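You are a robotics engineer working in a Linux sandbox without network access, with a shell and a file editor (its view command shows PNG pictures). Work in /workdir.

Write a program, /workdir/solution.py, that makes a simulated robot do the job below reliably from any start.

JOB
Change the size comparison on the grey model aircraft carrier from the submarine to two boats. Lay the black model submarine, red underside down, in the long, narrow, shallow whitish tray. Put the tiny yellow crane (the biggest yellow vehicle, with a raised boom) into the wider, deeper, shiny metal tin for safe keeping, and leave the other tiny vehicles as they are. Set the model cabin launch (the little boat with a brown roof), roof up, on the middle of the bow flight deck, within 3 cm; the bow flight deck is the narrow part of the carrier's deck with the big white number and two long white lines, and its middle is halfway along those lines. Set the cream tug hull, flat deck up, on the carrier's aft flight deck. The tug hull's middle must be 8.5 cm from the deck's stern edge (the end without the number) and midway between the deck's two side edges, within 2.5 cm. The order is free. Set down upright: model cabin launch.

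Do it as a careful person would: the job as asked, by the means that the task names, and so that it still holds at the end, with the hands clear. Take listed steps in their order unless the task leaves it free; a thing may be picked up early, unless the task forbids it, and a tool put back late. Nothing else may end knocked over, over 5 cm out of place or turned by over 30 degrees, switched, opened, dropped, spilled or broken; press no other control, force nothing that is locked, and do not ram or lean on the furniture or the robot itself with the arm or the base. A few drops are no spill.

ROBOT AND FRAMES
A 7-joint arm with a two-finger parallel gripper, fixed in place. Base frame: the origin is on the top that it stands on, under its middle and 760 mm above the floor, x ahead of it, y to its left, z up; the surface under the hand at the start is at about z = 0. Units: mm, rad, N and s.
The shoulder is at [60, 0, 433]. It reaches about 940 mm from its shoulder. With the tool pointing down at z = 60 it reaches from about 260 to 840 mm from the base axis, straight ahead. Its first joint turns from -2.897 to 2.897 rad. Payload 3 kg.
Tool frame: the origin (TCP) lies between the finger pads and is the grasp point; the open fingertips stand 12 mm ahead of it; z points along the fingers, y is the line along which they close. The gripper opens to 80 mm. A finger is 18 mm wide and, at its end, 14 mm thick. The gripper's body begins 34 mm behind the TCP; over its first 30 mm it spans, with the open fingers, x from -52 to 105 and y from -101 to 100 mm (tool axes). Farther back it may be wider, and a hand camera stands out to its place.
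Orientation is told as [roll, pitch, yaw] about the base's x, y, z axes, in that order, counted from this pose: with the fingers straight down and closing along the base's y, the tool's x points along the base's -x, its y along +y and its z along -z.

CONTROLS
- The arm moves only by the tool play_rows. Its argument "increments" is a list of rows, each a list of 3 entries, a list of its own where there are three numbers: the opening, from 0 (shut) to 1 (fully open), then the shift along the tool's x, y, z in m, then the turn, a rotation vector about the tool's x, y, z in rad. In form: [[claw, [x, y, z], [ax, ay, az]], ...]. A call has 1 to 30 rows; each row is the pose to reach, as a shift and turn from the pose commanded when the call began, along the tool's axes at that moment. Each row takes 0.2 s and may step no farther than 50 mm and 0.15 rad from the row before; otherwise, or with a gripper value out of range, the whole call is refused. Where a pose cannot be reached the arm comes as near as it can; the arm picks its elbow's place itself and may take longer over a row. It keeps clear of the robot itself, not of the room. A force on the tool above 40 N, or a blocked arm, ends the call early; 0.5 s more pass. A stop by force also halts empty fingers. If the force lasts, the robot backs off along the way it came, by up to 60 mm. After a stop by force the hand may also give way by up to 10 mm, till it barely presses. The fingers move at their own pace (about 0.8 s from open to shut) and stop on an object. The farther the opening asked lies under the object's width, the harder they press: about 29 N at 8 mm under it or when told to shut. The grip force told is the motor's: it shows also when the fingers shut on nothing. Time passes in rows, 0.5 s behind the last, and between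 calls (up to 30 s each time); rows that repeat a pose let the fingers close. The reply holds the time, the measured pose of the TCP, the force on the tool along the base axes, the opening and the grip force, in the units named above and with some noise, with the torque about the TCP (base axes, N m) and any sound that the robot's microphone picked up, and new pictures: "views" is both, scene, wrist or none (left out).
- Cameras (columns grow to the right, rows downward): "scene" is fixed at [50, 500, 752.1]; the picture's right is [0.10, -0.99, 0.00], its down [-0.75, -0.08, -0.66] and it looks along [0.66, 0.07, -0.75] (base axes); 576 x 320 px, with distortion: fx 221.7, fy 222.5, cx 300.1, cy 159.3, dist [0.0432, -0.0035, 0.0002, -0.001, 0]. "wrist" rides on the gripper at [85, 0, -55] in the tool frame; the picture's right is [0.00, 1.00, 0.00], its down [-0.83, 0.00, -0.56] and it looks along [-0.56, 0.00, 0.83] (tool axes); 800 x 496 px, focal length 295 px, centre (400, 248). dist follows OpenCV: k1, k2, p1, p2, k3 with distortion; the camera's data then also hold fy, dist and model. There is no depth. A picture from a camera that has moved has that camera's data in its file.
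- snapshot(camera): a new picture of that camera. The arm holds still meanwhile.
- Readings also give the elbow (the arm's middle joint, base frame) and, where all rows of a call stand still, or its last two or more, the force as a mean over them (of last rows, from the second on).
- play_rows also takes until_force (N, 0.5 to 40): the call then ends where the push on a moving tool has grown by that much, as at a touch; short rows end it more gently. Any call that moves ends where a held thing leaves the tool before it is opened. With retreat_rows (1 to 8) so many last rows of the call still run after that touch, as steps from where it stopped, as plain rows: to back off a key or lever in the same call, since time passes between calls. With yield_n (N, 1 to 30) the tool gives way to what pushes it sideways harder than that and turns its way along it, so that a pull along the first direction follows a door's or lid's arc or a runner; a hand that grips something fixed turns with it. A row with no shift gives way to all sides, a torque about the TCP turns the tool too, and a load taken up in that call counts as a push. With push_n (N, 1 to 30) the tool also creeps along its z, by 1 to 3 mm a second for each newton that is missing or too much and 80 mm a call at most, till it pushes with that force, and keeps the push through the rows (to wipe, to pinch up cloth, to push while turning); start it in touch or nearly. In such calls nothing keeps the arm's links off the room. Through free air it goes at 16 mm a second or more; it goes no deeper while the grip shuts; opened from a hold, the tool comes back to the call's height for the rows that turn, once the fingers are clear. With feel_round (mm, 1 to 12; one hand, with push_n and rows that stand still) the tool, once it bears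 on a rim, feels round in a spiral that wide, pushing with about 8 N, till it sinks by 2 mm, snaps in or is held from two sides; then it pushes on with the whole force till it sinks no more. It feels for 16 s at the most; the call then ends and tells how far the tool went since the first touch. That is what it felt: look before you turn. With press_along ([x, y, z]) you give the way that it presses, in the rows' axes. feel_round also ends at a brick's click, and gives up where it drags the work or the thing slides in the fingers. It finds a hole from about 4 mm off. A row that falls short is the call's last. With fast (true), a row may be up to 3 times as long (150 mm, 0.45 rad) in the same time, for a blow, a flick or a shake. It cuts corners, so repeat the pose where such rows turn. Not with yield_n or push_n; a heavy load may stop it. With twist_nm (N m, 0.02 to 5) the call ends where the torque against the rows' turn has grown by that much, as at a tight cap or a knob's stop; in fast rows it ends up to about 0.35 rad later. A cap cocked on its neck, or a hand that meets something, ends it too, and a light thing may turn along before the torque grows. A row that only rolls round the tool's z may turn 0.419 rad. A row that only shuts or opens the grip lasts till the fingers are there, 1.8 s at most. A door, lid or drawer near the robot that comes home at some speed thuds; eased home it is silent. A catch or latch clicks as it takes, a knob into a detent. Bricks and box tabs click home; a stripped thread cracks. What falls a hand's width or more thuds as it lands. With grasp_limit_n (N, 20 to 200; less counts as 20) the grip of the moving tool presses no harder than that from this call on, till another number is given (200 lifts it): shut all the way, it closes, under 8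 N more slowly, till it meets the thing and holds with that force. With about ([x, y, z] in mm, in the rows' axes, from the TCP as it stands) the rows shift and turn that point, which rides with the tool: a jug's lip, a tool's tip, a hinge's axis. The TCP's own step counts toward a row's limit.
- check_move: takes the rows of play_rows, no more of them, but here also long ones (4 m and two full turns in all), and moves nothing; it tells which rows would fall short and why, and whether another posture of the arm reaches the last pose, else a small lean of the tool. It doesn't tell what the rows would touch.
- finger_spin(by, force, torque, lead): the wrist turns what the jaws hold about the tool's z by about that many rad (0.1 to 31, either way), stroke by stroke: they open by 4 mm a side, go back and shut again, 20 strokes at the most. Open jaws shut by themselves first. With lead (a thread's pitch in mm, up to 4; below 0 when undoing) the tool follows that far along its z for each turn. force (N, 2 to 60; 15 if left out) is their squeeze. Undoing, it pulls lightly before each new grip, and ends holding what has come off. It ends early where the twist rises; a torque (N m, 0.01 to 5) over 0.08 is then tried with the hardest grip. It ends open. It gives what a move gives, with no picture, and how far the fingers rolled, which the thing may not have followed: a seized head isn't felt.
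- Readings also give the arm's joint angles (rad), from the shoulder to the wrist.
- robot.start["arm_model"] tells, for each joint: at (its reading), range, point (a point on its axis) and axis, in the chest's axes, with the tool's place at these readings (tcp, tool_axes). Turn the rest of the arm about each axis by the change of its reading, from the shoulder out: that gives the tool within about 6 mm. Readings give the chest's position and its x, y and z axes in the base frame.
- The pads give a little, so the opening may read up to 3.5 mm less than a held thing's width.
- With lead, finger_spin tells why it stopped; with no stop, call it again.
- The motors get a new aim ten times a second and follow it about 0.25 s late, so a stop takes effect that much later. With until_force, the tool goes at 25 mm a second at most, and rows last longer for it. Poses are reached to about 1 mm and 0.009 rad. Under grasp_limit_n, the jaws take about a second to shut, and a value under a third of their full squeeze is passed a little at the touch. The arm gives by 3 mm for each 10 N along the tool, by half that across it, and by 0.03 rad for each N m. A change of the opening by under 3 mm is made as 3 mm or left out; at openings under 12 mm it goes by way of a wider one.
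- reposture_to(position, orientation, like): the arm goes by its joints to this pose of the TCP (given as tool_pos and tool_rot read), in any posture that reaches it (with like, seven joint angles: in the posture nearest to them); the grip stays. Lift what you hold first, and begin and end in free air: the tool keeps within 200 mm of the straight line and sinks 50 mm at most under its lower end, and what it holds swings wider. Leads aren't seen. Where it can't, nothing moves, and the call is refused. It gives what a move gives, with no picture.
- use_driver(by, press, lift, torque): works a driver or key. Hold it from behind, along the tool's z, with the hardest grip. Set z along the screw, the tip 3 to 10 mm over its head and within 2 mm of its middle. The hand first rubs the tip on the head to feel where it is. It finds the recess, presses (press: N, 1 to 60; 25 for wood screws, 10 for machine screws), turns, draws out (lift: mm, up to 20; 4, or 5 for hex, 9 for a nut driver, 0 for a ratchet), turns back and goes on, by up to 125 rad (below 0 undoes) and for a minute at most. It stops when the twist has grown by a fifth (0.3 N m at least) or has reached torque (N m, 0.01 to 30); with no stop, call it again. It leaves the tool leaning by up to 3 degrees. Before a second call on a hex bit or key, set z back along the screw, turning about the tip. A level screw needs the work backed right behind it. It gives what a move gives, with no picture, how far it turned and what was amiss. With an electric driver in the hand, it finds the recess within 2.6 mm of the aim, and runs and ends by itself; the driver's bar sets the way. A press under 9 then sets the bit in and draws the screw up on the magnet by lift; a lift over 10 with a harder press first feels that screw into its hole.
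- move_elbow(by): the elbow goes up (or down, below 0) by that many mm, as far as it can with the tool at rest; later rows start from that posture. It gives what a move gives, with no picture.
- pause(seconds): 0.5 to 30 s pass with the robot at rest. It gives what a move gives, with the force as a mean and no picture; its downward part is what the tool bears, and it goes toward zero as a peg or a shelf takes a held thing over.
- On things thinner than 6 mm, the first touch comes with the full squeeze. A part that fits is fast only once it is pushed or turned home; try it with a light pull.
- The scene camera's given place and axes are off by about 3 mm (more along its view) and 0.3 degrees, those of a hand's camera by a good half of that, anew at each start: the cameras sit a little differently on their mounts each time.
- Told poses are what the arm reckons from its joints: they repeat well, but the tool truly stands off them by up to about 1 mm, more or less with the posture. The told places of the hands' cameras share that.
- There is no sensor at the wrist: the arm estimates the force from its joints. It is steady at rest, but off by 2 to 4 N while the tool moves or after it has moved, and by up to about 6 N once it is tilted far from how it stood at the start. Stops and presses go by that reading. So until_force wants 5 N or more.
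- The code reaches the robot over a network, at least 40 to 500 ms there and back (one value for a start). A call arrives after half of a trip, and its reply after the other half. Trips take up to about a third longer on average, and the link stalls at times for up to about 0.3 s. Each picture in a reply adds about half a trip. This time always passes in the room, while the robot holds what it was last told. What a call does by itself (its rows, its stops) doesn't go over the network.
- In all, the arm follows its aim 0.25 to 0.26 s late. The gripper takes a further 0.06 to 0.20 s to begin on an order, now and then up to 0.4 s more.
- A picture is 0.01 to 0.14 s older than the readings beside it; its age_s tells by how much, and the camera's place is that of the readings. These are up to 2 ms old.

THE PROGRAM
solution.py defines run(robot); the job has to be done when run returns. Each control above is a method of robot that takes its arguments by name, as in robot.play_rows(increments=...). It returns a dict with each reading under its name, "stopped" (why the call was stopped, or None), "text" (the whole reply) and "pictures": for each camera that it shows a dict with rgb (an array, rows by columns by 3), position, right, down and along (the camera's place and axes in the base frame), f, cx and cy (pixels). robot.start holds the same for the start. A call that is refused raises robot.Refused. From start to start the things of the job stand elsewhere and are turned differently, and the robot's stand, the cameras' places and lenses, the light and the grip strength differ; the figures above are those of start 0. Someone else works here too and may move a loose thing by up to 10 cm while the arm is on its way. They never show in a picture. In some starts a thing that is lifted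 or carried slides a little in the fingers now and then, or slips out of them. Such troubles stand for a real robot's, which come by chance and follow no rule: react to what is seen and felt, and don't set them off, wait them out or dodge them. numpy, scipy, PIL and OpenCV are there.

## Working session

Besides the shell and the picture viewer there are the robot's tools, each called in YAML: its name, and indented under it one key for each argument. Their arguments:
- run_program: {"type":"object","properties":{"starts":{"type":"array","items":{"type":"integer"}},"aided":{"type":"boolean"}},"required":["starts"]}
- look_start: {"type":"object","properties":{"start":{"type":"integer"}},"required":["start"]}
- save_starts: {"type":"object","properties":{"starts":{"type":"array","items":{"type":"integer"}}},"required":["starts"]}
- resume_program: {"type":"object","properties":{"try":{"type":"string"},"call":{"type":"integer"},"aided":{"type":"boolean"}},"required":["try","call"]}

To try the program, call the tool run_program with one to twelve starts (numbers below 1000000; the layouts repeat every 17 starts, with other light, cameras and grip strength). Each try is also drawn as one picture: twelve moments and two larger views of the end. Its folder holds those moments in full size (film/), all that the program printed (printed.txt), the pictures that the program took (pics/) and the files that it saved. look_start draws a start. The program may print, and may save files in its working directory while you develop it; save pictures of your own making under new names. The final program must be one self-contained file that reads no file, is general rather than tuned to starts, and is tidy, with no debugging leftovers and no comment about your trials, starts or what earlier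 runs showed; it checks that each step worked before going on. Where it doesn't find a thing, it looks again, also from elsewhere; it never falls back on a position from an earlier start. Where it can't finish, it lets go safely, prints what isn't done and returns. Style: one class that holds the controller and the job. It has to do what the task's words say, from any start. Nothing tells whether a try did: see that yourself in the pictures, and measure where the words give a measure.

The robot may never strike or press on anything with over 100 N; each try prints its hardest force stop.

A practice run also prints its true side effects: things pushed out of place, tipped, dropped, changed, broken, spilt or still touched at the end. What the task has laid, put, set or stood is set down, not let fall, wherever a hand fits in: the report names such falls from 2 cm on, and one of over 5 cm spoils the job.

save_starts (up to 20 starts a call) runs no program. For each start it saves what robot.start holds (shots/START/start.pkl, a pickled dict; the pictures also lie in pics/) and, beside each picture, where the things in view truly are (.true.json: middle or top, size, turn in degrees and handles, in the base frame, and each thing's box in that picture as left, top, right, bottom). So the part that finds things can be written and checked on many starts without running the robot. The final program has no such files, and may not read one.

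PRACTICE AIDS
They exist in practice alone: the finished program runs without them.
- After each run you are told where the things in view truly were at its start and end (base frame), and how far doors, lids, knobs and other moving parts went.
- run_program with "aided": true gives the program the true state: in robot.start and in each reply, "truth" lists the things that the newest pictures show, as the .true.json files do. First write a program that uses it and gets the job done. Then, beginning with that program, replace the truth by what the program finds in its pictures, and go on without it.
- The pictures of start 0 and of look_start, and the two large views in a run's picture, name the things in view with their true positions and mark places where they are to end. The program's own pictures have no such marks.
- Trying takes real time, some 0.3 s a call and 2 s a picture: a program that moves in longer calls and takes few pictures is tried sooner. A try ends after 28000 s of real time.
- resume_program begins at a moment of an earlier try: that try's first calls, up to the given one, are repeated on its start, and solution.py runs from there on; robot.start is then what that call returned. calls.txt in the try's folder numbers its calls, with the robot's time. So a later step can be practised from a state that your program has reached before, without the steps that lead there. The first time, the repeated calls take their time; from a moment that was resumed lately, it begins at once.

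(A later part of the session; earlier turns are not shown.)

View /tmp/m1.png

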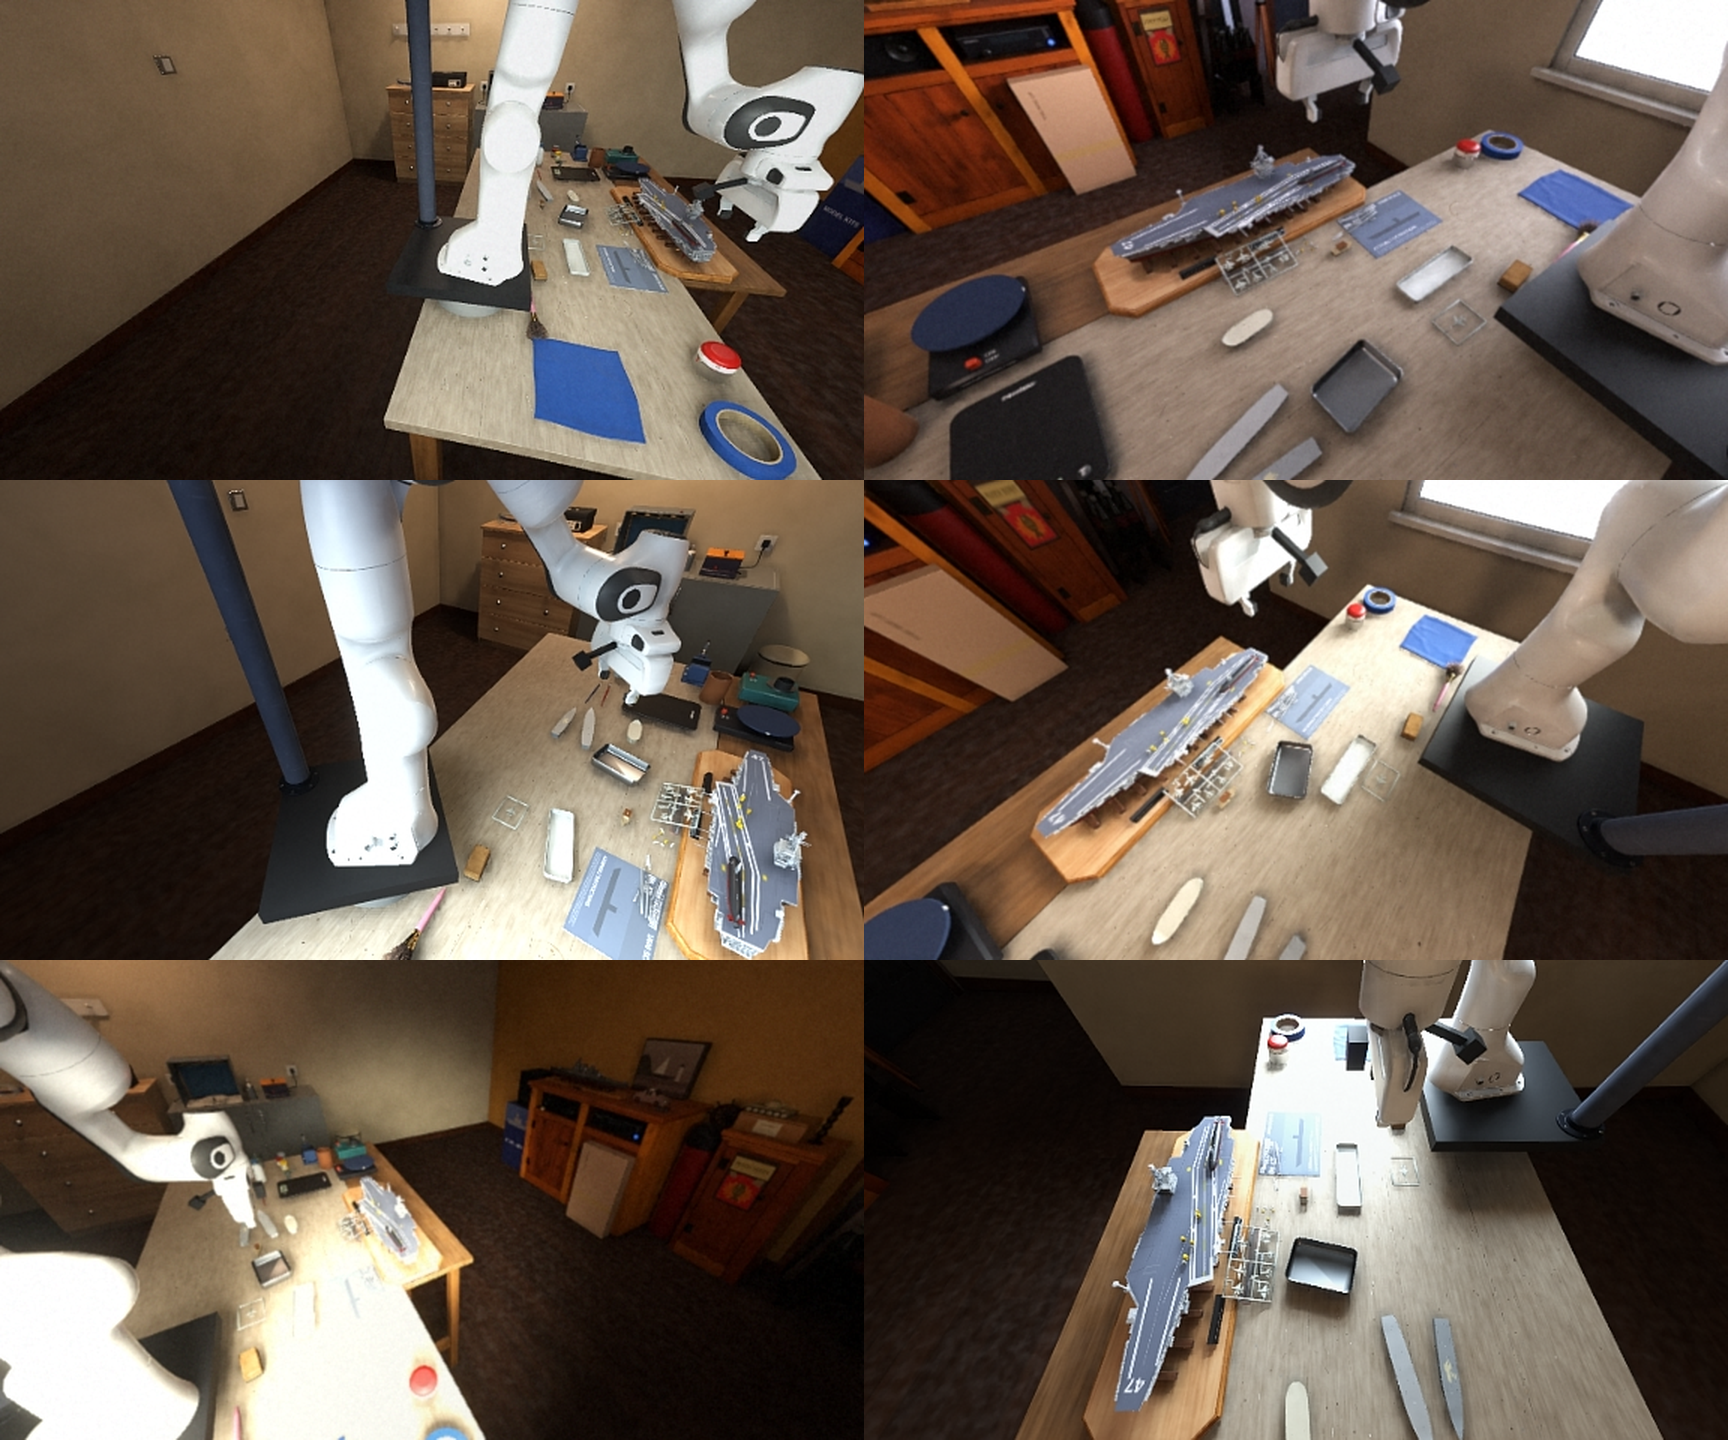

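View /tmp/m2.png

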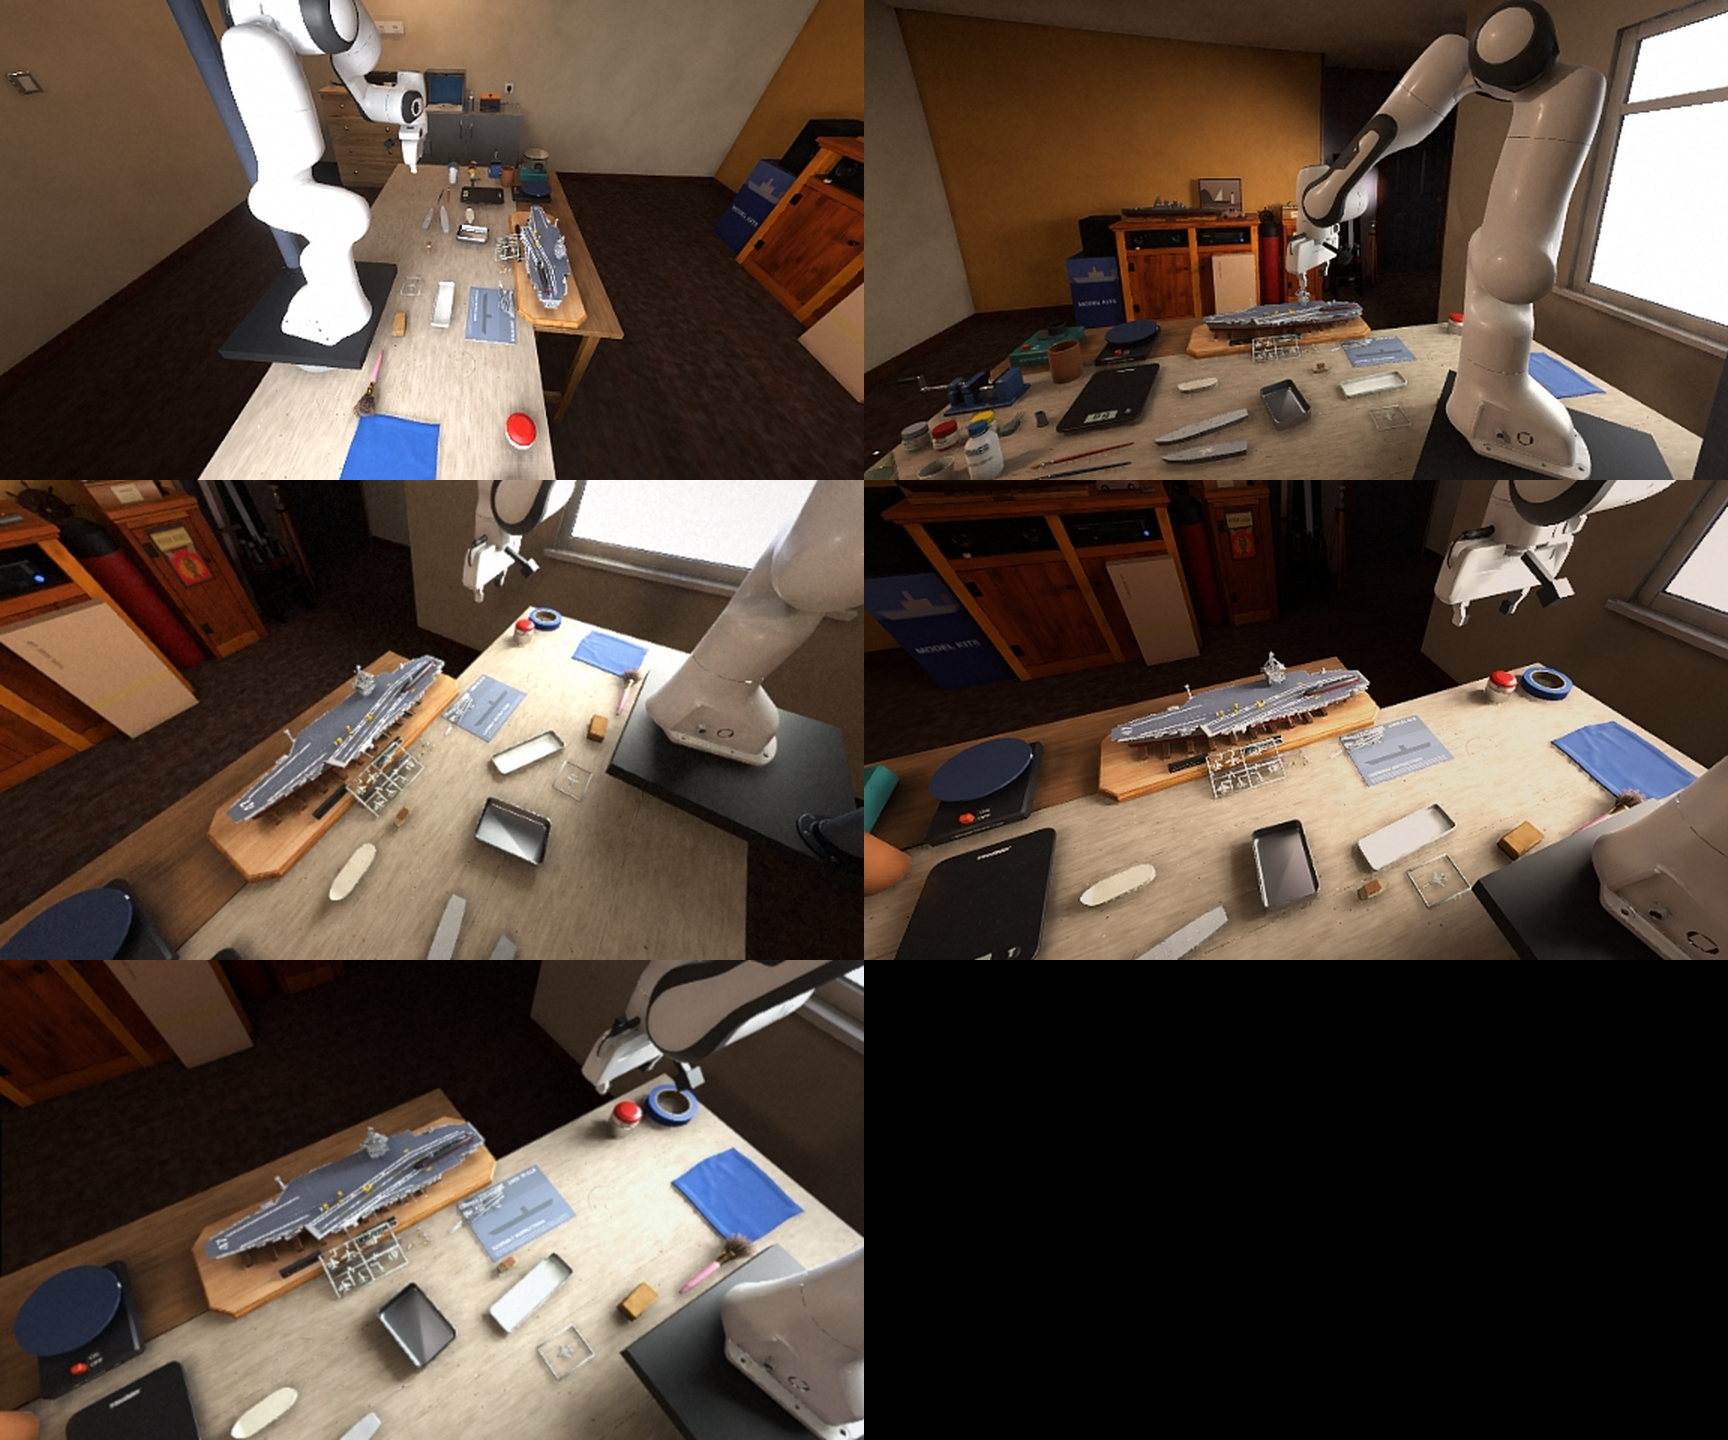

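```bash
mkdir -p /workdir/dev && cd /workdir && cat > dev/base.py <<'EOF'
import pickle, os, sys
import numpy as np
from scipy.spatial.transform import Rotation as Rot
DOWN = np.diag([-1., 1., -1.])
CAM_AT = np.array([85., 0, -55.])
def rot_of(rpy): return Rot.from_euler('xyz', rpy).as_matrix() @ DOWN
def rpy_of(R): return Rot.from_matrix(R @ DOWN).as_euler('xyz')
def att(heading, pitch=0., roll=0.): return rot_of([roll, pitch, heading])
class X:
    def __init__(s, robot):
        s.r = robot; s.last = robot.start; s.claw = 1.0; s.n = 0
        s.m = robot.start['arm_model']
        s.truth = {}
        s.note(robot.start)
    def note(s, rep):
        for t in rep.get('truth') or []:
            if t['name'] not in s.truth or 'top' not in t or 'top' in s.truth[t['name']]: s.truth[t['name']] = t
    def pose(s): return np.array(s.last['tool_pos'], float), rot_of(s.last['tool_rot'])
    def go(s, p, R, step=40., **kw):
        p0, R0 = s.pose()
        d = R0.T @ (np.array(p) - p0); w = Rot.from_matrix(R0.T @ R).as_rotvec()
        n = int(max(1, np.ceil(np.linalg.norm(d) / step), np.ceil(np.linalg.norm(w) / 0.13)))
        rows = [[s.claw, list(d * (i + 1) / n / 1000), list(w * (i + 1) / n)] for i in range(n)]
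        s.last = s.r.play_rows(increments=rows, **kw)
        print('go', np.round(p), '->', s.last['tool_pos'], s.last['tool_rot'], s.last['stopped'], s.last['joint angles'], s.last['ft_force'], s.last['clock'])
        return s.last
    def shot(s, tag, cam='wrist'):
        rep = s.r.snapshot(camera=cam); s.note(rep)
        s.n += 1
        pickle.dump({'pic': rep['pictures'][cam], 'last': {k: v for k, v in s.last.items() if k != 'pictures'}, 'truth': rep.get('truth'), 'all': dict(s.truth)}, open(f'v{s.n:02d}_{tag}.pkl', 'wb'))
        return rep
    def view(s, target, dist, heading, pitch, tag):
        R = att(heading, pitch)
        along = R @ np.array([-0.562, 0, 0.827])
        c = np.array(target) - dist * along
        s.go(c - R @ CAM_AT, R)
        return s.shot(tag)
EOF
cat dev/base.py > solution.py; cat >> solution.py <<'EOF'
def run(robot):
    print(os.getcwd(), sys.version, os.path.exists('/workdir/dev/base.py'))
    x = X(robot)
    T = lambda n: np.array(x.truth[n].get('centre', x.truth[n].get('top')))
    rep = x.view([450, 0, 0], 480, 0., 0.597, 'survey0')
    print({k: v for k, v in rep.items() if k not in ('pictures', 'truth')})
    print(x.last['text'])
    x.view([400, 380, 0], 480, 0.0, 0.597, 'survey1')
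    x.view([630, 400, 82], 300, 0.0, 0.3, 'carrier')
    x.view(T('tiny crash crane'), 150, 0.0, 0.0, 'crane')
    x.view(T('tiny crash crane'), 150, np.pi/2, 0.0, 'crane2')
    x.view(T('model submarine')+[0,0,10], 190, np.pi/2, 0.0, 'sub')
    x.view(T('model submarine'), 170, 0., -0.3, 'sub2')
    x.view(T('weighing tray'), 240, 0., 0.1, 'tray')
    x.view(T('offcut tin'), 200, 0.8, 0.1, 'tin')
    x.view(T('model cabin launch'), 150, 0., 0.0, 'launch')
    x.view(T('model cabin launch'), 150, np.pi/2, 0.0, 'launch2')
    x.view(T('tug hull'), 170, np.pi/2, 0.0, 'tug')
    x.view(T('tug hull'), 170, 0.3, -0.3, 'tug2')
    x.go([450, 500, 300], att(0.8))
    x.view(T('bow flight deck'), 220, 0.8, -0.2, 'bow')
    print(robot.check_move(increments=[[1.0, [-0.1, 0, 0.05], [0, 0, 0]], [1.0, [-0.3, 0, 0.05], [0, 0, 0]]]))
EOF
```

```text
(no output)
```

run_program:
  starts: [0]
  aided: true

```text
start 0: the program ran to its end; ended at 40 s after 30 calls; force stops 0; side effects: none; picture: runs/002_start0/film.png
truly, at the start (base frame, mm): model submarine middle [619.0, 215.0, 99.0], turned -87.0 degrees; weighing tray top [324.0, 156.0, 1.0], turned -86.0 degrees; tiny crash crane middle [623.0, 388.0, 92.0], turned -90.0 degrees; offcut tin middle [394.0, 483.0, 14.0], turned -64.0 degrees; model cabin launch middle [249.0, 443.0, 16.0], turned -90.0 degrees; bow flight deck top [652.0, 580.0, 82.0], turned -90.0 degrees; tug hull middle [362.0, 682.0, 10.0], turned -85.0 degrees; aft flight deck top [638.0, 215.0, 82.0], turned -90.0 degrees; dial middle [520.0, -210.0, 48.0], turned to 0.0 degrees (shut 0.0, open 355.0); booklet cover middle [464.0, 130.0, 3.0], turned to -0.0 degrees (shut 0.0, open 180.0); instruction booklet middle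 [464.0, 130.0, 1.0], turned -91.0 degrees; plain light sprue rod middle [529.0, 141.0, 4.0], turned -90.0 degrees; kitchen timer middle [520.0, -210.0, 17.0], turned -90.0 degrees; light runner with three pins middle [518.0, 155.0, 5.0], turned -90.0 degrees; stubby thick light offcut middle [490.0, 162.0, 5.0], turned -90.0 degrees; thin dark sprue rod middle [497.0, 164.0, 4.0], turned -87.0 degrees
truly, at the end (base frame, mm): model submarine middle [619.0, 215.0, 99.0], turned -87.0 degrees; weighing tray top [324.0, 156.0, 1.0], turned -86.0 degrees; offcut tin middle [394.0, 483.0, 14.0], turned -64.0 degrees; model cabin launch middle [249.0, 443.0, 16.0], turned -90.0 degrees; bow flight deck top [652.0, 580.0, 82.0], turned -90.0 degrees; tug hull middle [362.0, 682.0, 10.0], turned -85.0 degrees; aft flight deck top [638.0, 215.0, 82.0], turned -90.0 degrees; sprue stub middle [628.0, 482.0, 88.0], turned -90.0 degrees; tiny fire truck middle [626.0, 472.0, 89.0], turned -90.0 degrees; sprue stub middle [620.0, 452.0, 84.0], turned -90.0 degrees; tiny tow tractor middle [622.0, 444.0, 87.0], turned -90.0 degrees; tiny tow tractor middle [639.0, 438.0, 87.0], turned -90.0 degrees; history plaque middle [576.0, 561.0, 26.0], turned -90.0 degrees; tiny mid-size delta jet middle [545.0, 509.0, 26.0], turned -90.0 degrees; tiny radar housing middle [543.0, 521.0, 7.0], turned -90.0 degrees; model aircraft carrier middle [636.0, 404.0, 96.0], turned -90.0 degrees
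truly, parts that move: dial turns from 0 (shut) to 355 (open) degrees: 0 at the start, 0 to 0 on the way, 0 at the end; booklet cover turns from 0 (shut) to 180 (open) degrees: -0 at the start, -0 to -0 on the way, -0 at the end; kitchen scale tare button slides from 0 (shut) to 2 (open) mm: -0 at the start, -0 to -0 on the way, -0 at the end
1, 0.412, 0.695, -0.25] [0.6, -0.2, 1.3] 39.9
{'stopped': None, 'text': 'would fall short: row 1, 2 (row 1: the arm is stretched; short by 33.0 mm and 0.0 rad; no clear posture reaches the last pose from here)', 'would fall short': 'row 1, 2 (row 1: the arm is stretched; short by 33.0 mm and 0.0 rad; no clear posture reaches the last pose from here)', 'truth': [{'name': 'model submarine', 'centre': [619.0, 215.0, 99.0], 'size': [150.0, 24.0, 34.0], 'yaw': -87.0, 'tilt': 0, 'foot_top_z': [82.0, 116.0]}, {'name': 'weighing tray', 'top': [324.0, 156.0, 1.0], 'size': [172.0, 48.0], 'yaw': -86.0}, {'name': 'offcut tin', 'centre': [394.0, 483.0, 14.0], 'size': [130.0, 90.0, 28.0], 'yaw': -64.0, 'tilt': 0, 'foot_top_z': [0.0, 28.0]}, {'name': 'model cabin launch', 'centre': [249.0, 443.0, 16.0], 'size': [53.0, 20.0, 31.0], 'yaw': -90.0, 'tilt': 0, 'foot_top_z': [0.0, 31.0]}, {'name': 'bow flight deck', 'top': [652.0, 580.0, 82.0], 'size': [120.0, 44.0], 'yaw': -90.0}, {'name': 'tug hull', 'centre': [362.0, 682.0, 10.0], 'size': [100.0, 36.0, 20.0], 'yaw': -85.0, 'tilt': 0, 'foot_top_z': [0.0, 20.0]}, {'name': 'aft flight deck', 'top': [638.0, 215.0, 82.0], 'size': [170.0, 60.0], 'yaw': -90.0}, {'name': 'sprue stub', 'centre': [628.0, 482.0, 88.0], 'size': [6.0, 7.0, 12.0], 'yaw': -90.0, 'tilt': 0, 'foot_top_z': [82.0, 94.0]}, {'name': 'tiny fire truck', 'centre': [626.0, 472.0, 89.0], 'size': [8.0, 7.0, 13.0], 'yaw': -90.0, 'tilt': 0, 'foot_top_z':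 [82.0, 95.0]}, {'name': 'sprue stub', 'centre': [620.0, 452.0, 84.0], 'size': [7.0, 6.0, 3.0], 'yaw': -90.0, 'tilt': 1, 'foot_top_z': [82.0, 85.0]}, {'name': 'tiny tow tractor', 'centre': [622.0, 444.0, 87.0], 'size': [6.0, 5.0, 10.0], 'yaw': -90.0, 'tilt': 0, 'foot_top_z': [82.0, 92.0]}, {'name': 'tiny tow tractor', 'centre': [639.0, 438.0, 87.0], 'size': [6.0, 6.0, 10.0], 'yaw': -90.0, 'tilt': 0, 'foot_top_z': [82.0, 92.0]}, {'name': 'history plaque', 'centre': [576.0, 561.0, 26.0], 'size': [80.0, 19.0, 12.0], 'yaw': -90.0, 'tilt': 0, 'foot_top_z': [20.0, 32.0]}, {'name': 'tiny mid-size delta jet', 'centre': [545.0, 509.0, 26.0], 'size': [22.0, 23.0, 10.0], 'yaw': -90.0, 'tilt': 1, 'foot_top_z': [21.0, 31.0]}, {'name': 'tiny radar housing', 'centre': [543.0, 521.0, 7.0], 'size': [13.0, 5.0, 14.0], 'yaw': -90.0, 'tilt': 0, 'foot_top_z': [0.0, 14.0]}, {'name': 'model aircraft carrier', 'centre': [636.0, 404.0, 96.0], 'size': [563.0, 175.0, 144.0], 'yaw': -90.0, 'tilt': 0, 'foot_top_z': [24.0, 168.0]}], 'pictures': {}}
```

```bash
cd /workdir/runs/002_start0; ls . pics film; cut -c1-420 printed.txt | head -40
```

```text
.:
calls.txt
film
film.png
pics
printed.txt
solution.py
v01_survey0.pkl
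v02_survey1.pkl
v03_carrier.pkl
v04_crane.pkl
v05_crane2.pkl
v06_sub.pkl
v07_sub2.pkl
v08_tray.pkl
v09_tin.pkl
v10_launch.pkl
v11_launch2.pkl
v12_tug.pkl
v13_tug2.pkl
v14_bow.pkl

film:
00_0s.png
01_5s.png
02_5s.png
03_13s.png
04_19s.png
05_19s.png
06_24s.png
07_24s.png
08_30s.png
09_36s.png
10_36s.png
11_40s.png

pics:
000_scene.json
000_scene.png
000_wrist.json
000_wrist.png
002_wrist.json
002_wrist.png
005_wrist.json
005_wrist.png
007_wrist.json
007_wrist.png
009_wrist.json
009_wrist.png
012_wrist.json
012_wrist.png
014_wrist.json
014_wrist.png
017_wrist.json
017_wrist.png
019_wrist.json
019_wrist.png
022_wrist.json
022_wrist.png
024_wrist.json
024_wrist.png
027_wrist.json
027_wrist.png
029_wrist.json
029_wrist.png
032_wrist.json
032_wrist.png
035_wrist.json
035_wrist.png
/workdir/runs/002_start0 3.13.15 (main, Aug  5 2026, 12:25:43) [GCC 15.3.0] True
go [489.   0. 387.] -> [489.0, 0.4, 386.7] [0.005, 0.594, 0.0] None [0.7, 0.086, -0.716, 2.068, 0.044, 1.602, -0.044] [-1.0, 0.2, -1.4] 1.6
{'stopped': None, 'text': 'taken', 'taken': ''}
clock: 1.6
tool_pos: [489.0, 0.4, 386.7]
tool_rot: [0.005, 0.594, 0.0]
ft_force: [-1.0, 0.2, -1.4]
moment: [-0.01, -0.2, -0.13]
gripper_width: 80.0
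grip_force: 0.0
joint angles: [0.7, 0.086, -0.716, 2.068, 0.044, 1.602, -0.044]
elbow: [163.0, 15.9, 743.3]
joints allow a turn about the tool's z of: [2.094, -3.491]
chest position: [0.2, 0.1, 433.1]
chest axes: [[1.0, 0.0, 0.0], [0.0, 1.0, 0.0], [0.0, 0.0, 1.0]]
go [439. 380. 387.] -> [439.2, 378.9, 386.3] [-0.007, 0.597, -0.003] None [1.016, 0.319, -0.407, 1.77, 0.44, 1.604, 0.492] [1.4, 0.8, -1.2] 5.3
go [607. 400. 291.] -> [606.4, 401.2, 289.8] [0.004, 0.306, 0.005] None [0.888, 0.747, -0.421, 1.353, 0.445, 1.386, 0.38] [1.4, 0.7, 0.7] 8.0
go [624. 388. 161.] -> [623.8, 388.0, 161.7] [-0.002, 0.002, -0.002] None [0.988, 0.841, -0.447, 1.623, 0.469, 0.789, 0.337] [-0.1, 0.6, 0.7] 9.7
go [623. 389. 161.] -> [623.2, 388.4, 160.4] [-0.007, 0.003, 1.569] None [0.738, 0.782, -0.152, 1.644, 0.152, 0.723, -1.052] [-0.8, -0.3, -0.2] 13.2
go [619. 193. 211.] -> [618.9, 193.1, 211.1] [-0.002, -0.002, 1.572] None [0.548, 0.461, -0.215, 2.066, 0.162, 0.628, -1.351] [-1.2, -0.3, -0.9] 15.4
go [584. 215. 178.] -> [583.9, 214.6, 177.6] [0.0, -0.3, -0.002] None [0.993, 0.532, -0.492, 2.293, 0.588, 0.138, 0.019] [1.0, -0.7, 1.1] 18.9
go [289. 156. 149.] -> [288.9, 155.5, 149.5] [-0.002, 0.098, 0.003] None [1.225, 0.093, -0.48, 2.986, 0.635, 0.182, 0.112] [-0.5, 0.2, 0.3] 21.5
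go [383. 471. 127.] -> [382.6, 472.2, 126.8] [0.005, 0.106, 0.8] None [1.288, 0.656, -0.311, 2.012, 0.37, 0.634, -0.084] [0.0, 0.1, 1.0] 24.2
go [250. 443.  85.] -> [250.7, 442.1, 84.6] [0.007, -0.004, -0.007] None [1.59, 0.621, -0.307, 2.335, 0.728, 0.265, 0.635] [-0.6, 0.4, 0.5] 26.6
go [249. 444.  85.] -> [248.5, 444.3, 85.0] [0.002, 0.002, 1.583] None [1.271, 0.578, -0.068, 2.372, 0.194, 0.199, -0.559] [0.1, 0.7, -0.6] 30.1
go [362. 671.  96.] -> [363.3, 669.9, 95.8] [0.0, 0.003, 1.571] None [1.227, 1.07, -0.11, 1.281, 0.133, 0.799, -0.489] [0.7, -1.2, 0.0] 32.4
go [328. 672.  89.] -> [328.2, 672.7, 89.1] [0.005, -0.302, 0.29] None [1.662, 1.091, -0.508, 1.517, 0.379, 0.485, 0.822] [-0.3, -0.5, 1.3] 35.5
go [450 500 300] -> [449.6, 500.6, 299.5] [0.0, 0.004, 0.801] None [1.323, 0.445, -0.454, 1.862, 0.244, 0.892, -0.049] [0.1, 0.7, 0.1] 38.0
go [608. 535. 199.] -> [608.6, 535.0, 199.2] [-0.005, -0.2, 0.805] None [1.044, 0.909, -0.349, 1.401, 0.412, 0.695, -0.25] [0.6, -0.2, 1.3] 39.9
{'stopped': None, 'text': 'would fall short: row 1, 2 (row 1: the arm is stretched; short by 33.0 mm and 0.0 rad; no clear posture reaches the last pose from here)', 'would fall short': 'row 1, 2 (row 1: the arm is stretched; short by 33.0 mm and 0.0 rad; no clear posture reaches the last pose from here)', 'truth': [{'name': 'model submarine', 'centre': [619.0, 215.0, 99.0], 'size': [150.0, 24.0, 34.0], 'yaw': -87.0,
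```

View /workdir/runs/002_start0/pics/005_wrist.png

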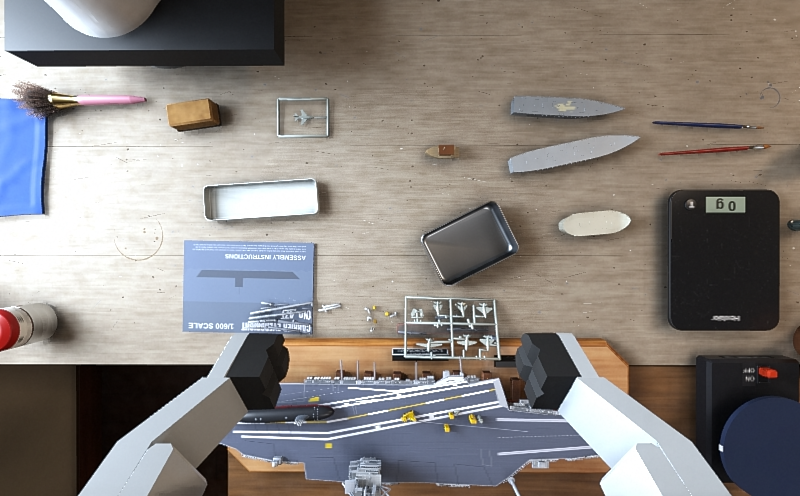

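```bash
cd /workdir; cat > dev/util.py <<'EOF'
import pickle, glob, json, cv2, numpy as np
def load(p): return pickle.load(open(p,'rb'))
def save(name, rgb): cv2.imwrite(name, cv2.cvtColor(np.ascontiguousarray(rgb), cv2.COLOR_RGB2BGR))
def grid(ims, cols):
    h=max(i.shape[0] for i in ims); w=max(i.shape[1] for i in ims)
    rows=(len(ims)+cols-1)//cols
    M=np.zeros((rows*h,cols*w,3),np.uint8)
    for k,i in enumerate(ims):
        if i.ndim==2: i=np.dstack([i]*3)
        M[(k//cols)*h:(k//cols)*h+i.shape[0],(k%cols)*w:(k%cols)*w+i.shape[1]]=i
    return M
def proj(pic,P):
    d=np.asarray(P,float)-np.asarray(pic['position'])
    z=d@np.asarray(pic['along'])
    return np.stack([pic['cx']+pic['f']*(d@np.asarray(pic['right']))/z, pic['cy']+pic['f']*(d@np.asarray(pic['down']))/z],-1)
def crop(pic,P,r=100,s=3):
    u,v=proj(pic,P)
    M=np.array([[s,0,s*(r-u)],[0,s,s*(r-v)]])
    return cv2.warpAffine(pic['rgb'],M,(int(2*r*s),int(2*r*s)),flags=cv2.INTER_CUBIC)
EOF
cd dev; python3 -c "
from util import *
R='/workdir/runs/002_start0/'
L=lambda n: load(glob.glob(R+'v*_'+n+'.pkl')[0])['pic']
save('/tmp/a.png',grid([L(n)['rgb'] for n in ['carrier','crane','sub','bow']],2))
save('/tmp/b.png',grid([crop(L('crane'),[623,388,92],50,5),crop(L('crane2'),[623,388,92],50,5),crop(L('launch'),[249,443,16],83,3),crop(L('launch2'),[249,443,16],83,3),crop(L('tug'),[362,682,10],125,2),crop(L('tug2'),[362,682,10],125,2)],3))
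"
```

```text
(no output)
```

View /tmp/a.png

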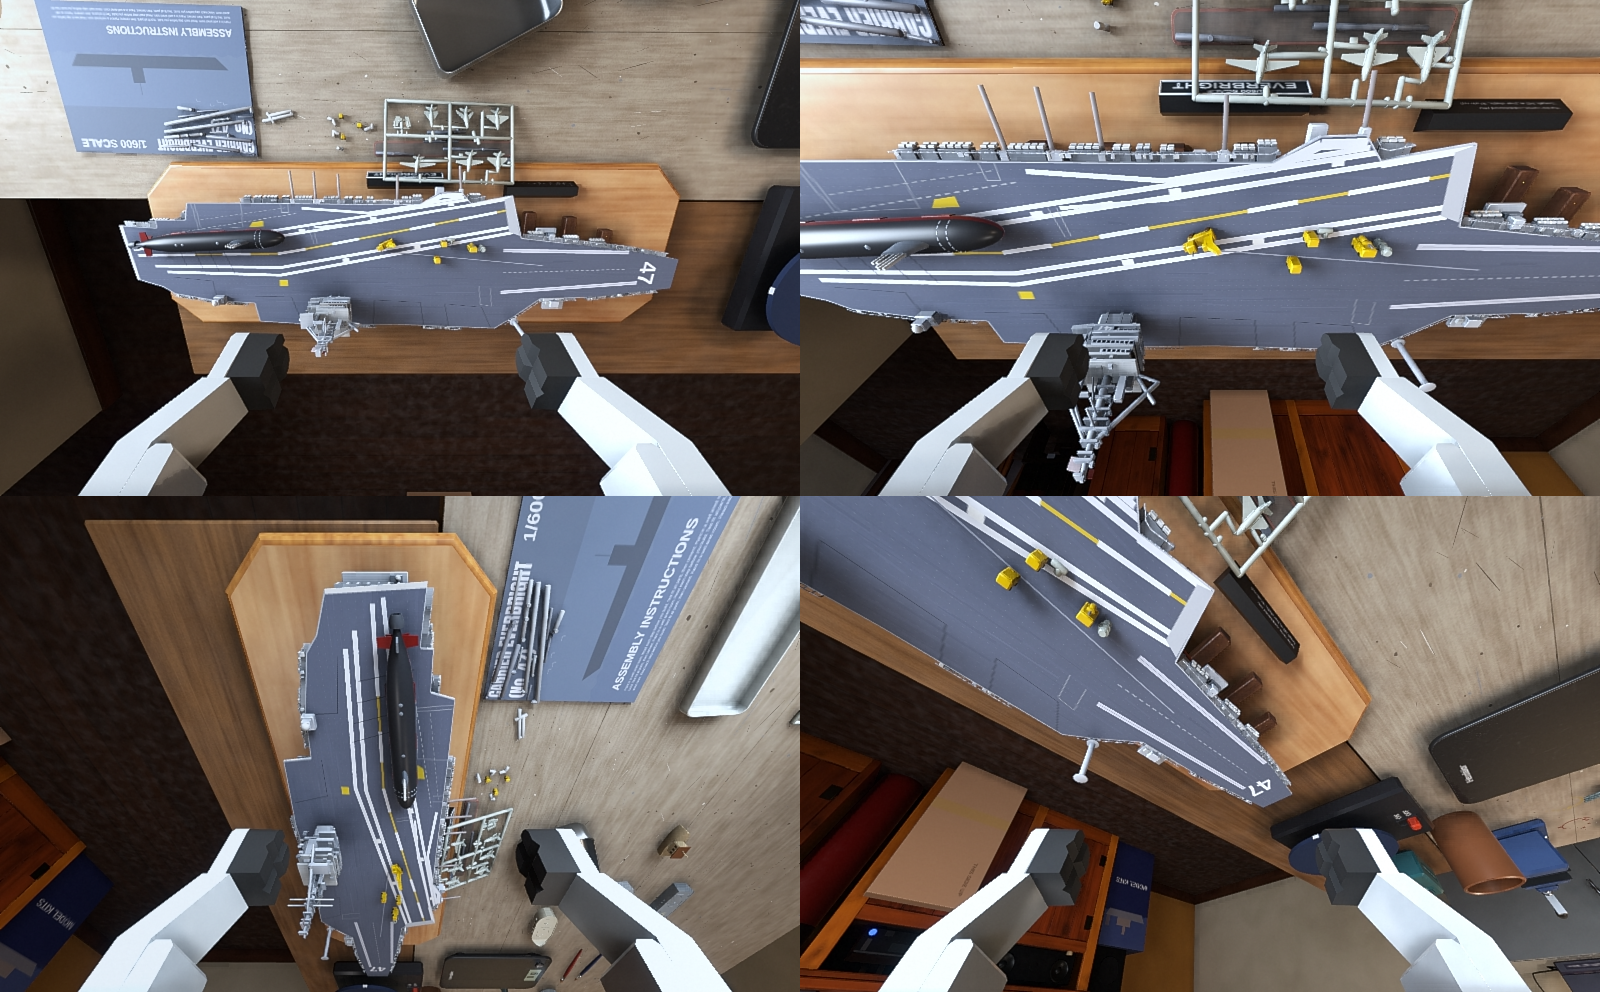

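View /tmp/b.png

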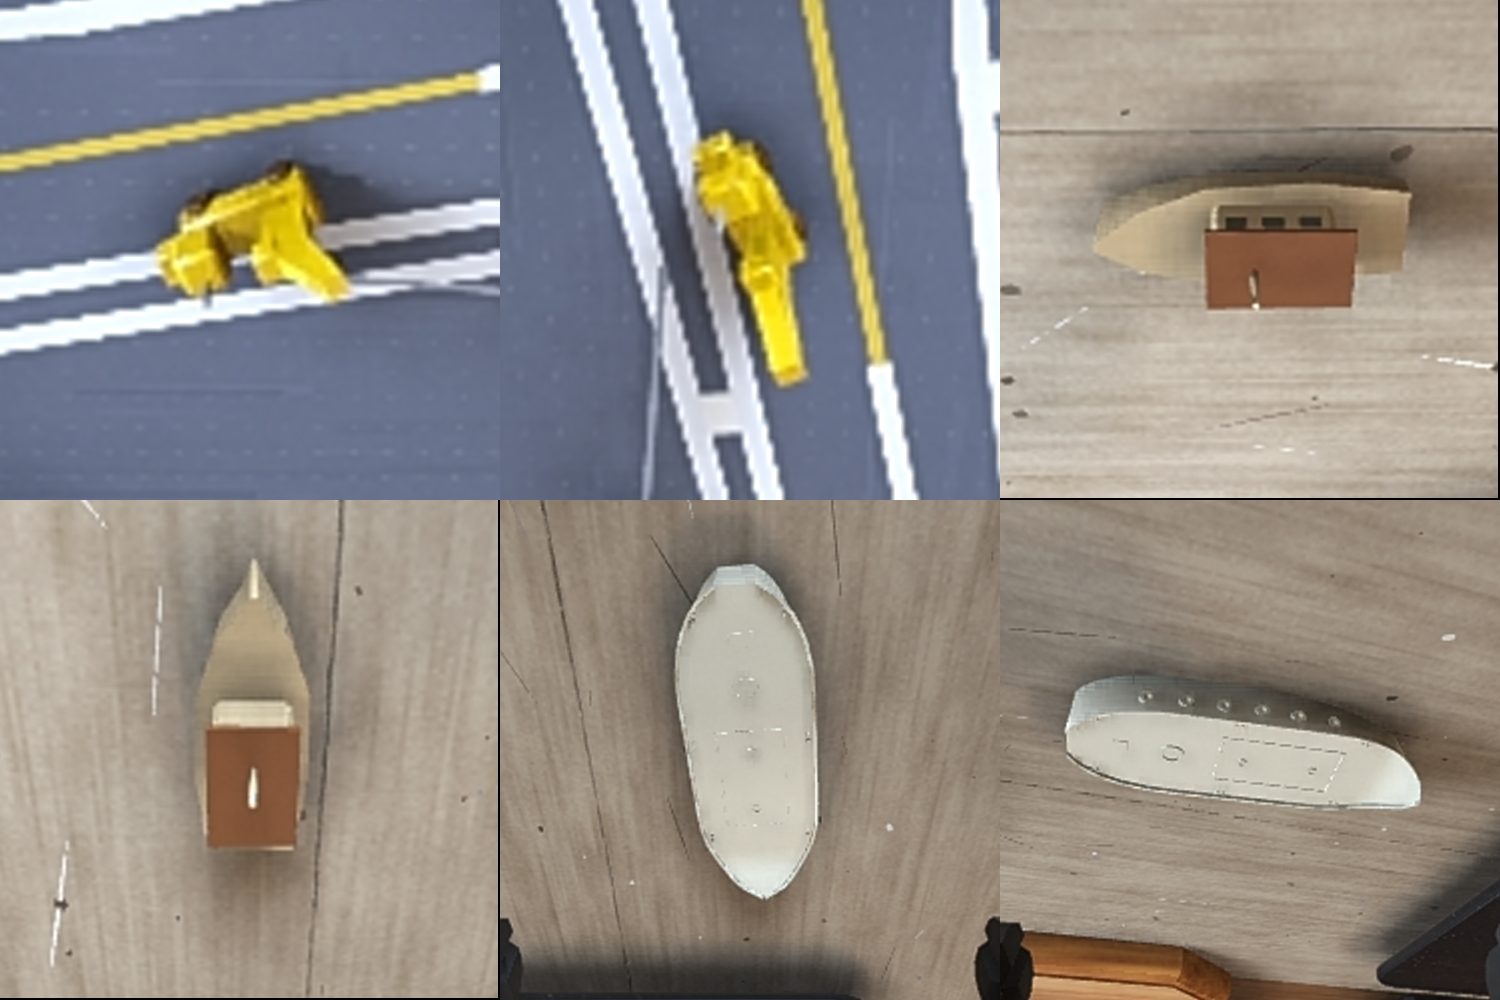

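```bash
cd /workdir/dev; python3 -c "
from util import *
R='/workdir/runs/002_start0/'
L=lambda n: load(glob.glob(R+'v*_'+n+'.pkl')[0])['pic']
save('/tmp/b.png',grid([crop(L('sub2'),[619,215,99],160,2)[160:480],crop(L('tray'),[324,156,5],160,2)[160:480],crop(L('tin'),[394,483,14],160,2)[80:560],L('tug')['rgb'][256:496,80:400].repeat(2,0).repeat(2,1)],2))
ims=[cv2.resize(load(f'/workdir/shots/{s}/start.pkl')['pictures']['wrist']['rgb'],(400,248),interpolation=cv2.INTER_AREA) for s in range(1,17)]
save('/tmp/a.png',grid(ims,4))
"
```

```text
(no output)
```

View /tmp/b.png

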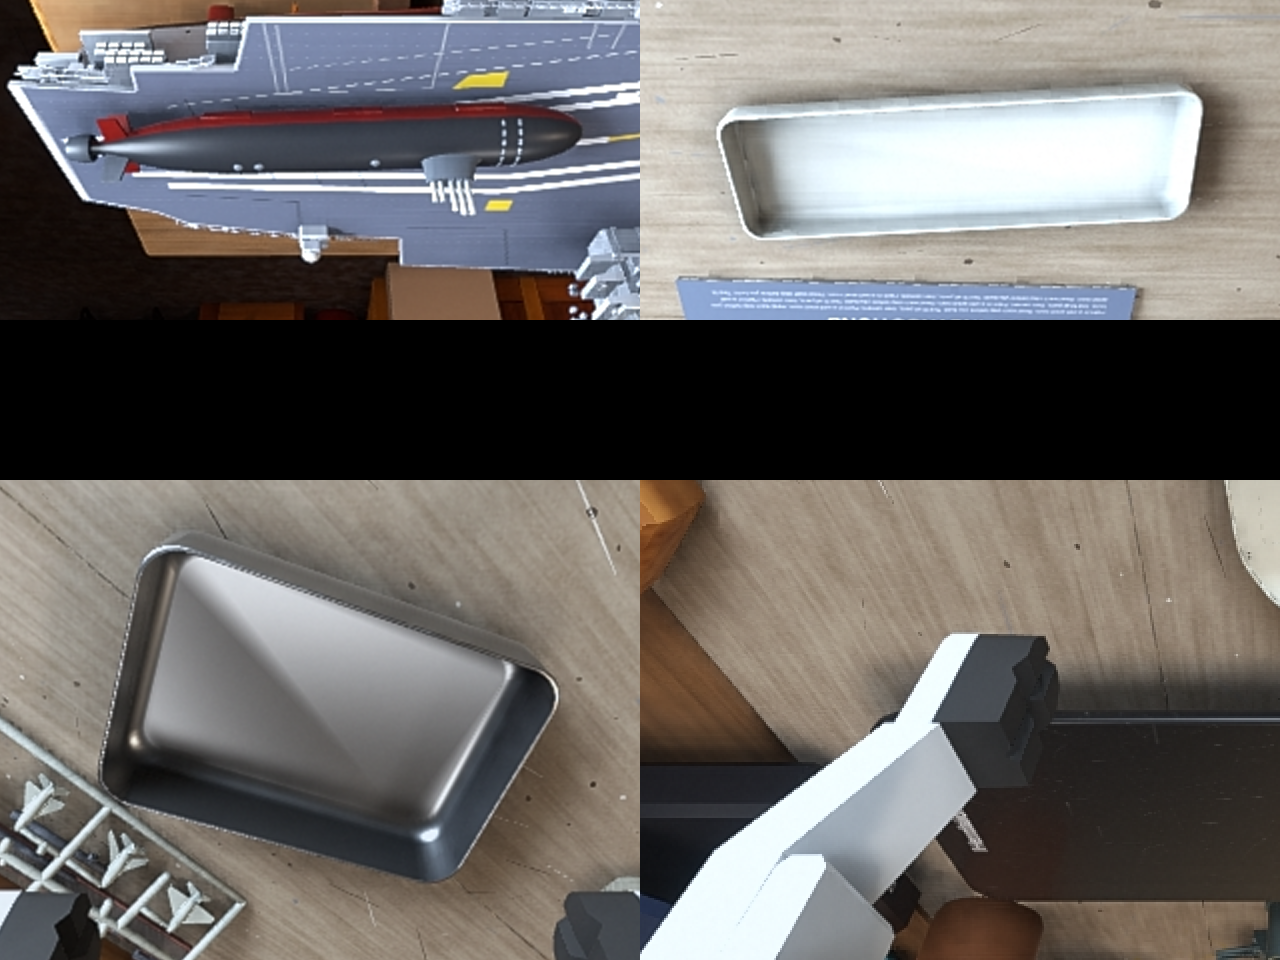

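View /tmp/a.png

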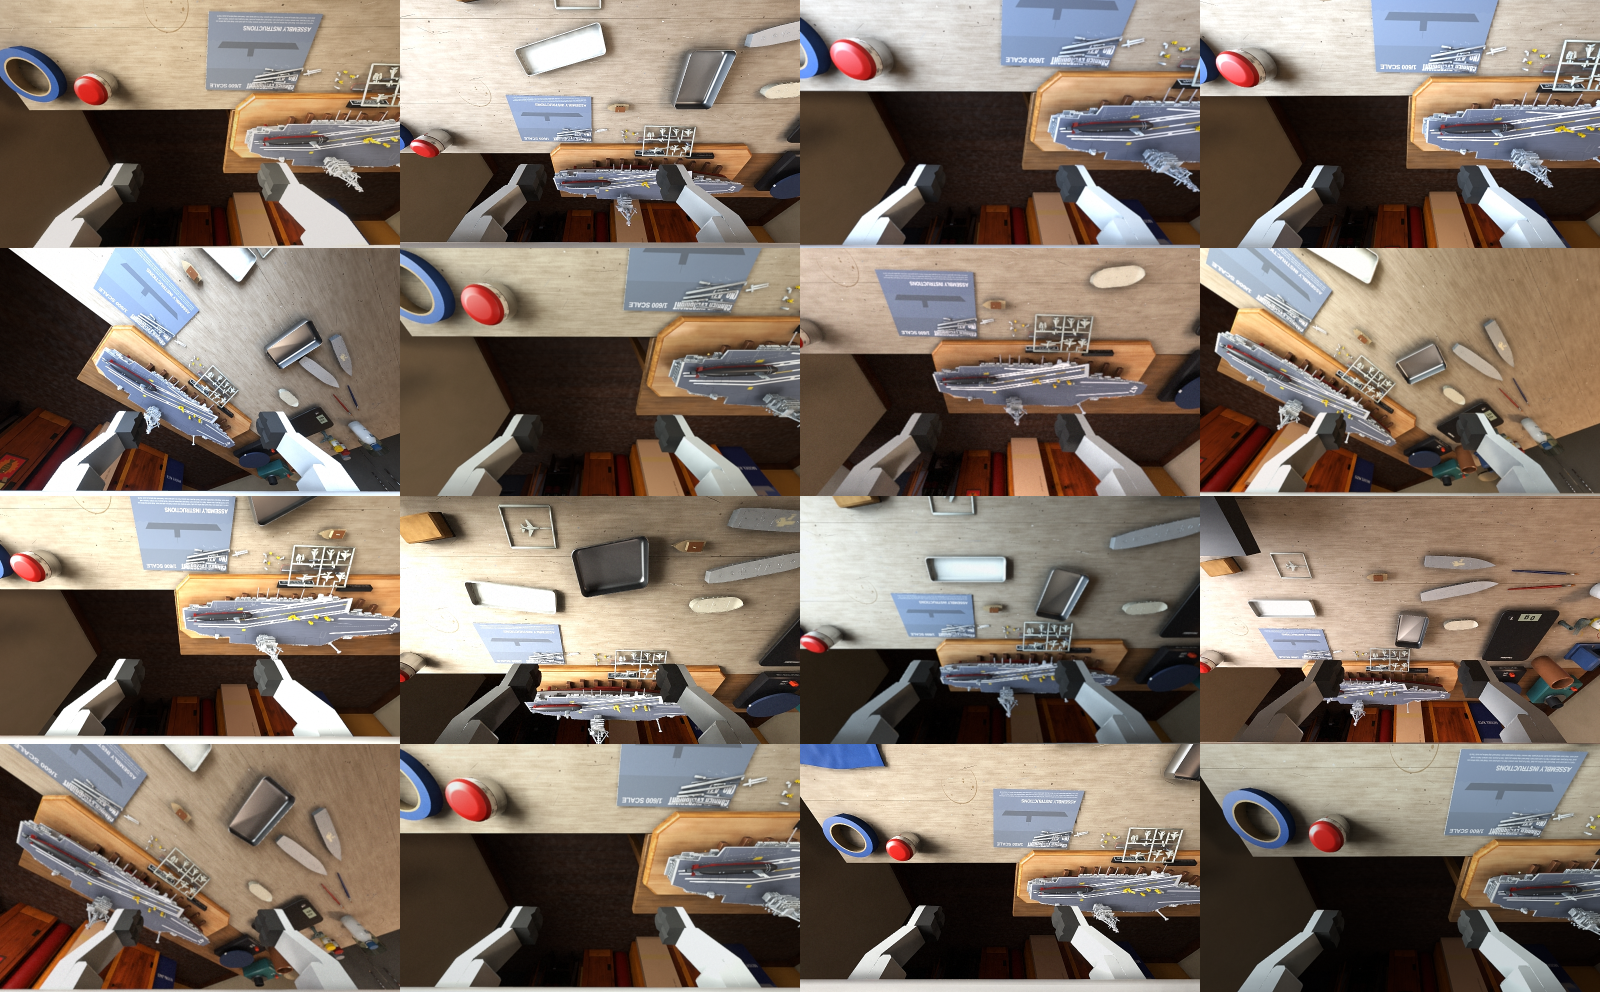

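```bash
cd /workdir/dev; cat >> util.py <<'EOF'
def ortho(pic,z,origin,yaw,xr,yr,res):
    """columns: local x; rows: local y decreasing (seen from above)"""
    xs=np.arange(xr[0],xr[1],res); ys=np.arange(yr[1],yr[0],-res)
    X,Y=np.meshgrid(xs,ys); c,s=np.cos(yaw),np.sin(yaw)
    P=np.stack([origin[0]+c*X-s*Y,origin[1]+s*X+c*Y,np.full_like(X,z,dtype=float)],-1)
    uv=(proj(pic,P)-0.5).astype(np.float32)
    return cv2.remap(pic['rgb'],uv[...,0],uv[...,1],cv2.INTER_CUBIC)
def ticks(im,xr,yr,res,step):
    im=im.copy()
    for x in np.arange(np.ceil(xr[0]/step)*step,xr[1],step):
        u=int(round((x-xr[0])/res))
        for y in np.arange(np.ceil(yr[0]/step)*step,yr[1],step):
            v=int(round((yr[1]-y)/res)); cv2.circle(im,(u,v),1,(255,0,255),-1)
        cv2.putText(im,str(int(x)),(u-10,12),0,0.4,(0,255,0),1)
    for y in np.arange(np.ceil(yr[0]/step)*step,yr[1],step):
        v=int(round((yr[1]-y)/res)); cv2.putText(im,str(int(y)),(0,v+4),0,0.4,(0,255,0),1)
    return im
EOF
python3 -c "
from util import *
R='/workdir/runs/002_start0/'
L=lambda n: load(glob.glob(R+'v*_'+n+'.pkl')[0])['pic']
xr=(-300,300);yr=(-100,100);res=1/3
save('/tmp/a.png',grid([ticks(ortho(L(n),82,(636,404),np.pi/2,xr,yr,res),xr,yr,res,20) for n in ['carrier','crane']],1))
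"
```

```text
(no output)
```

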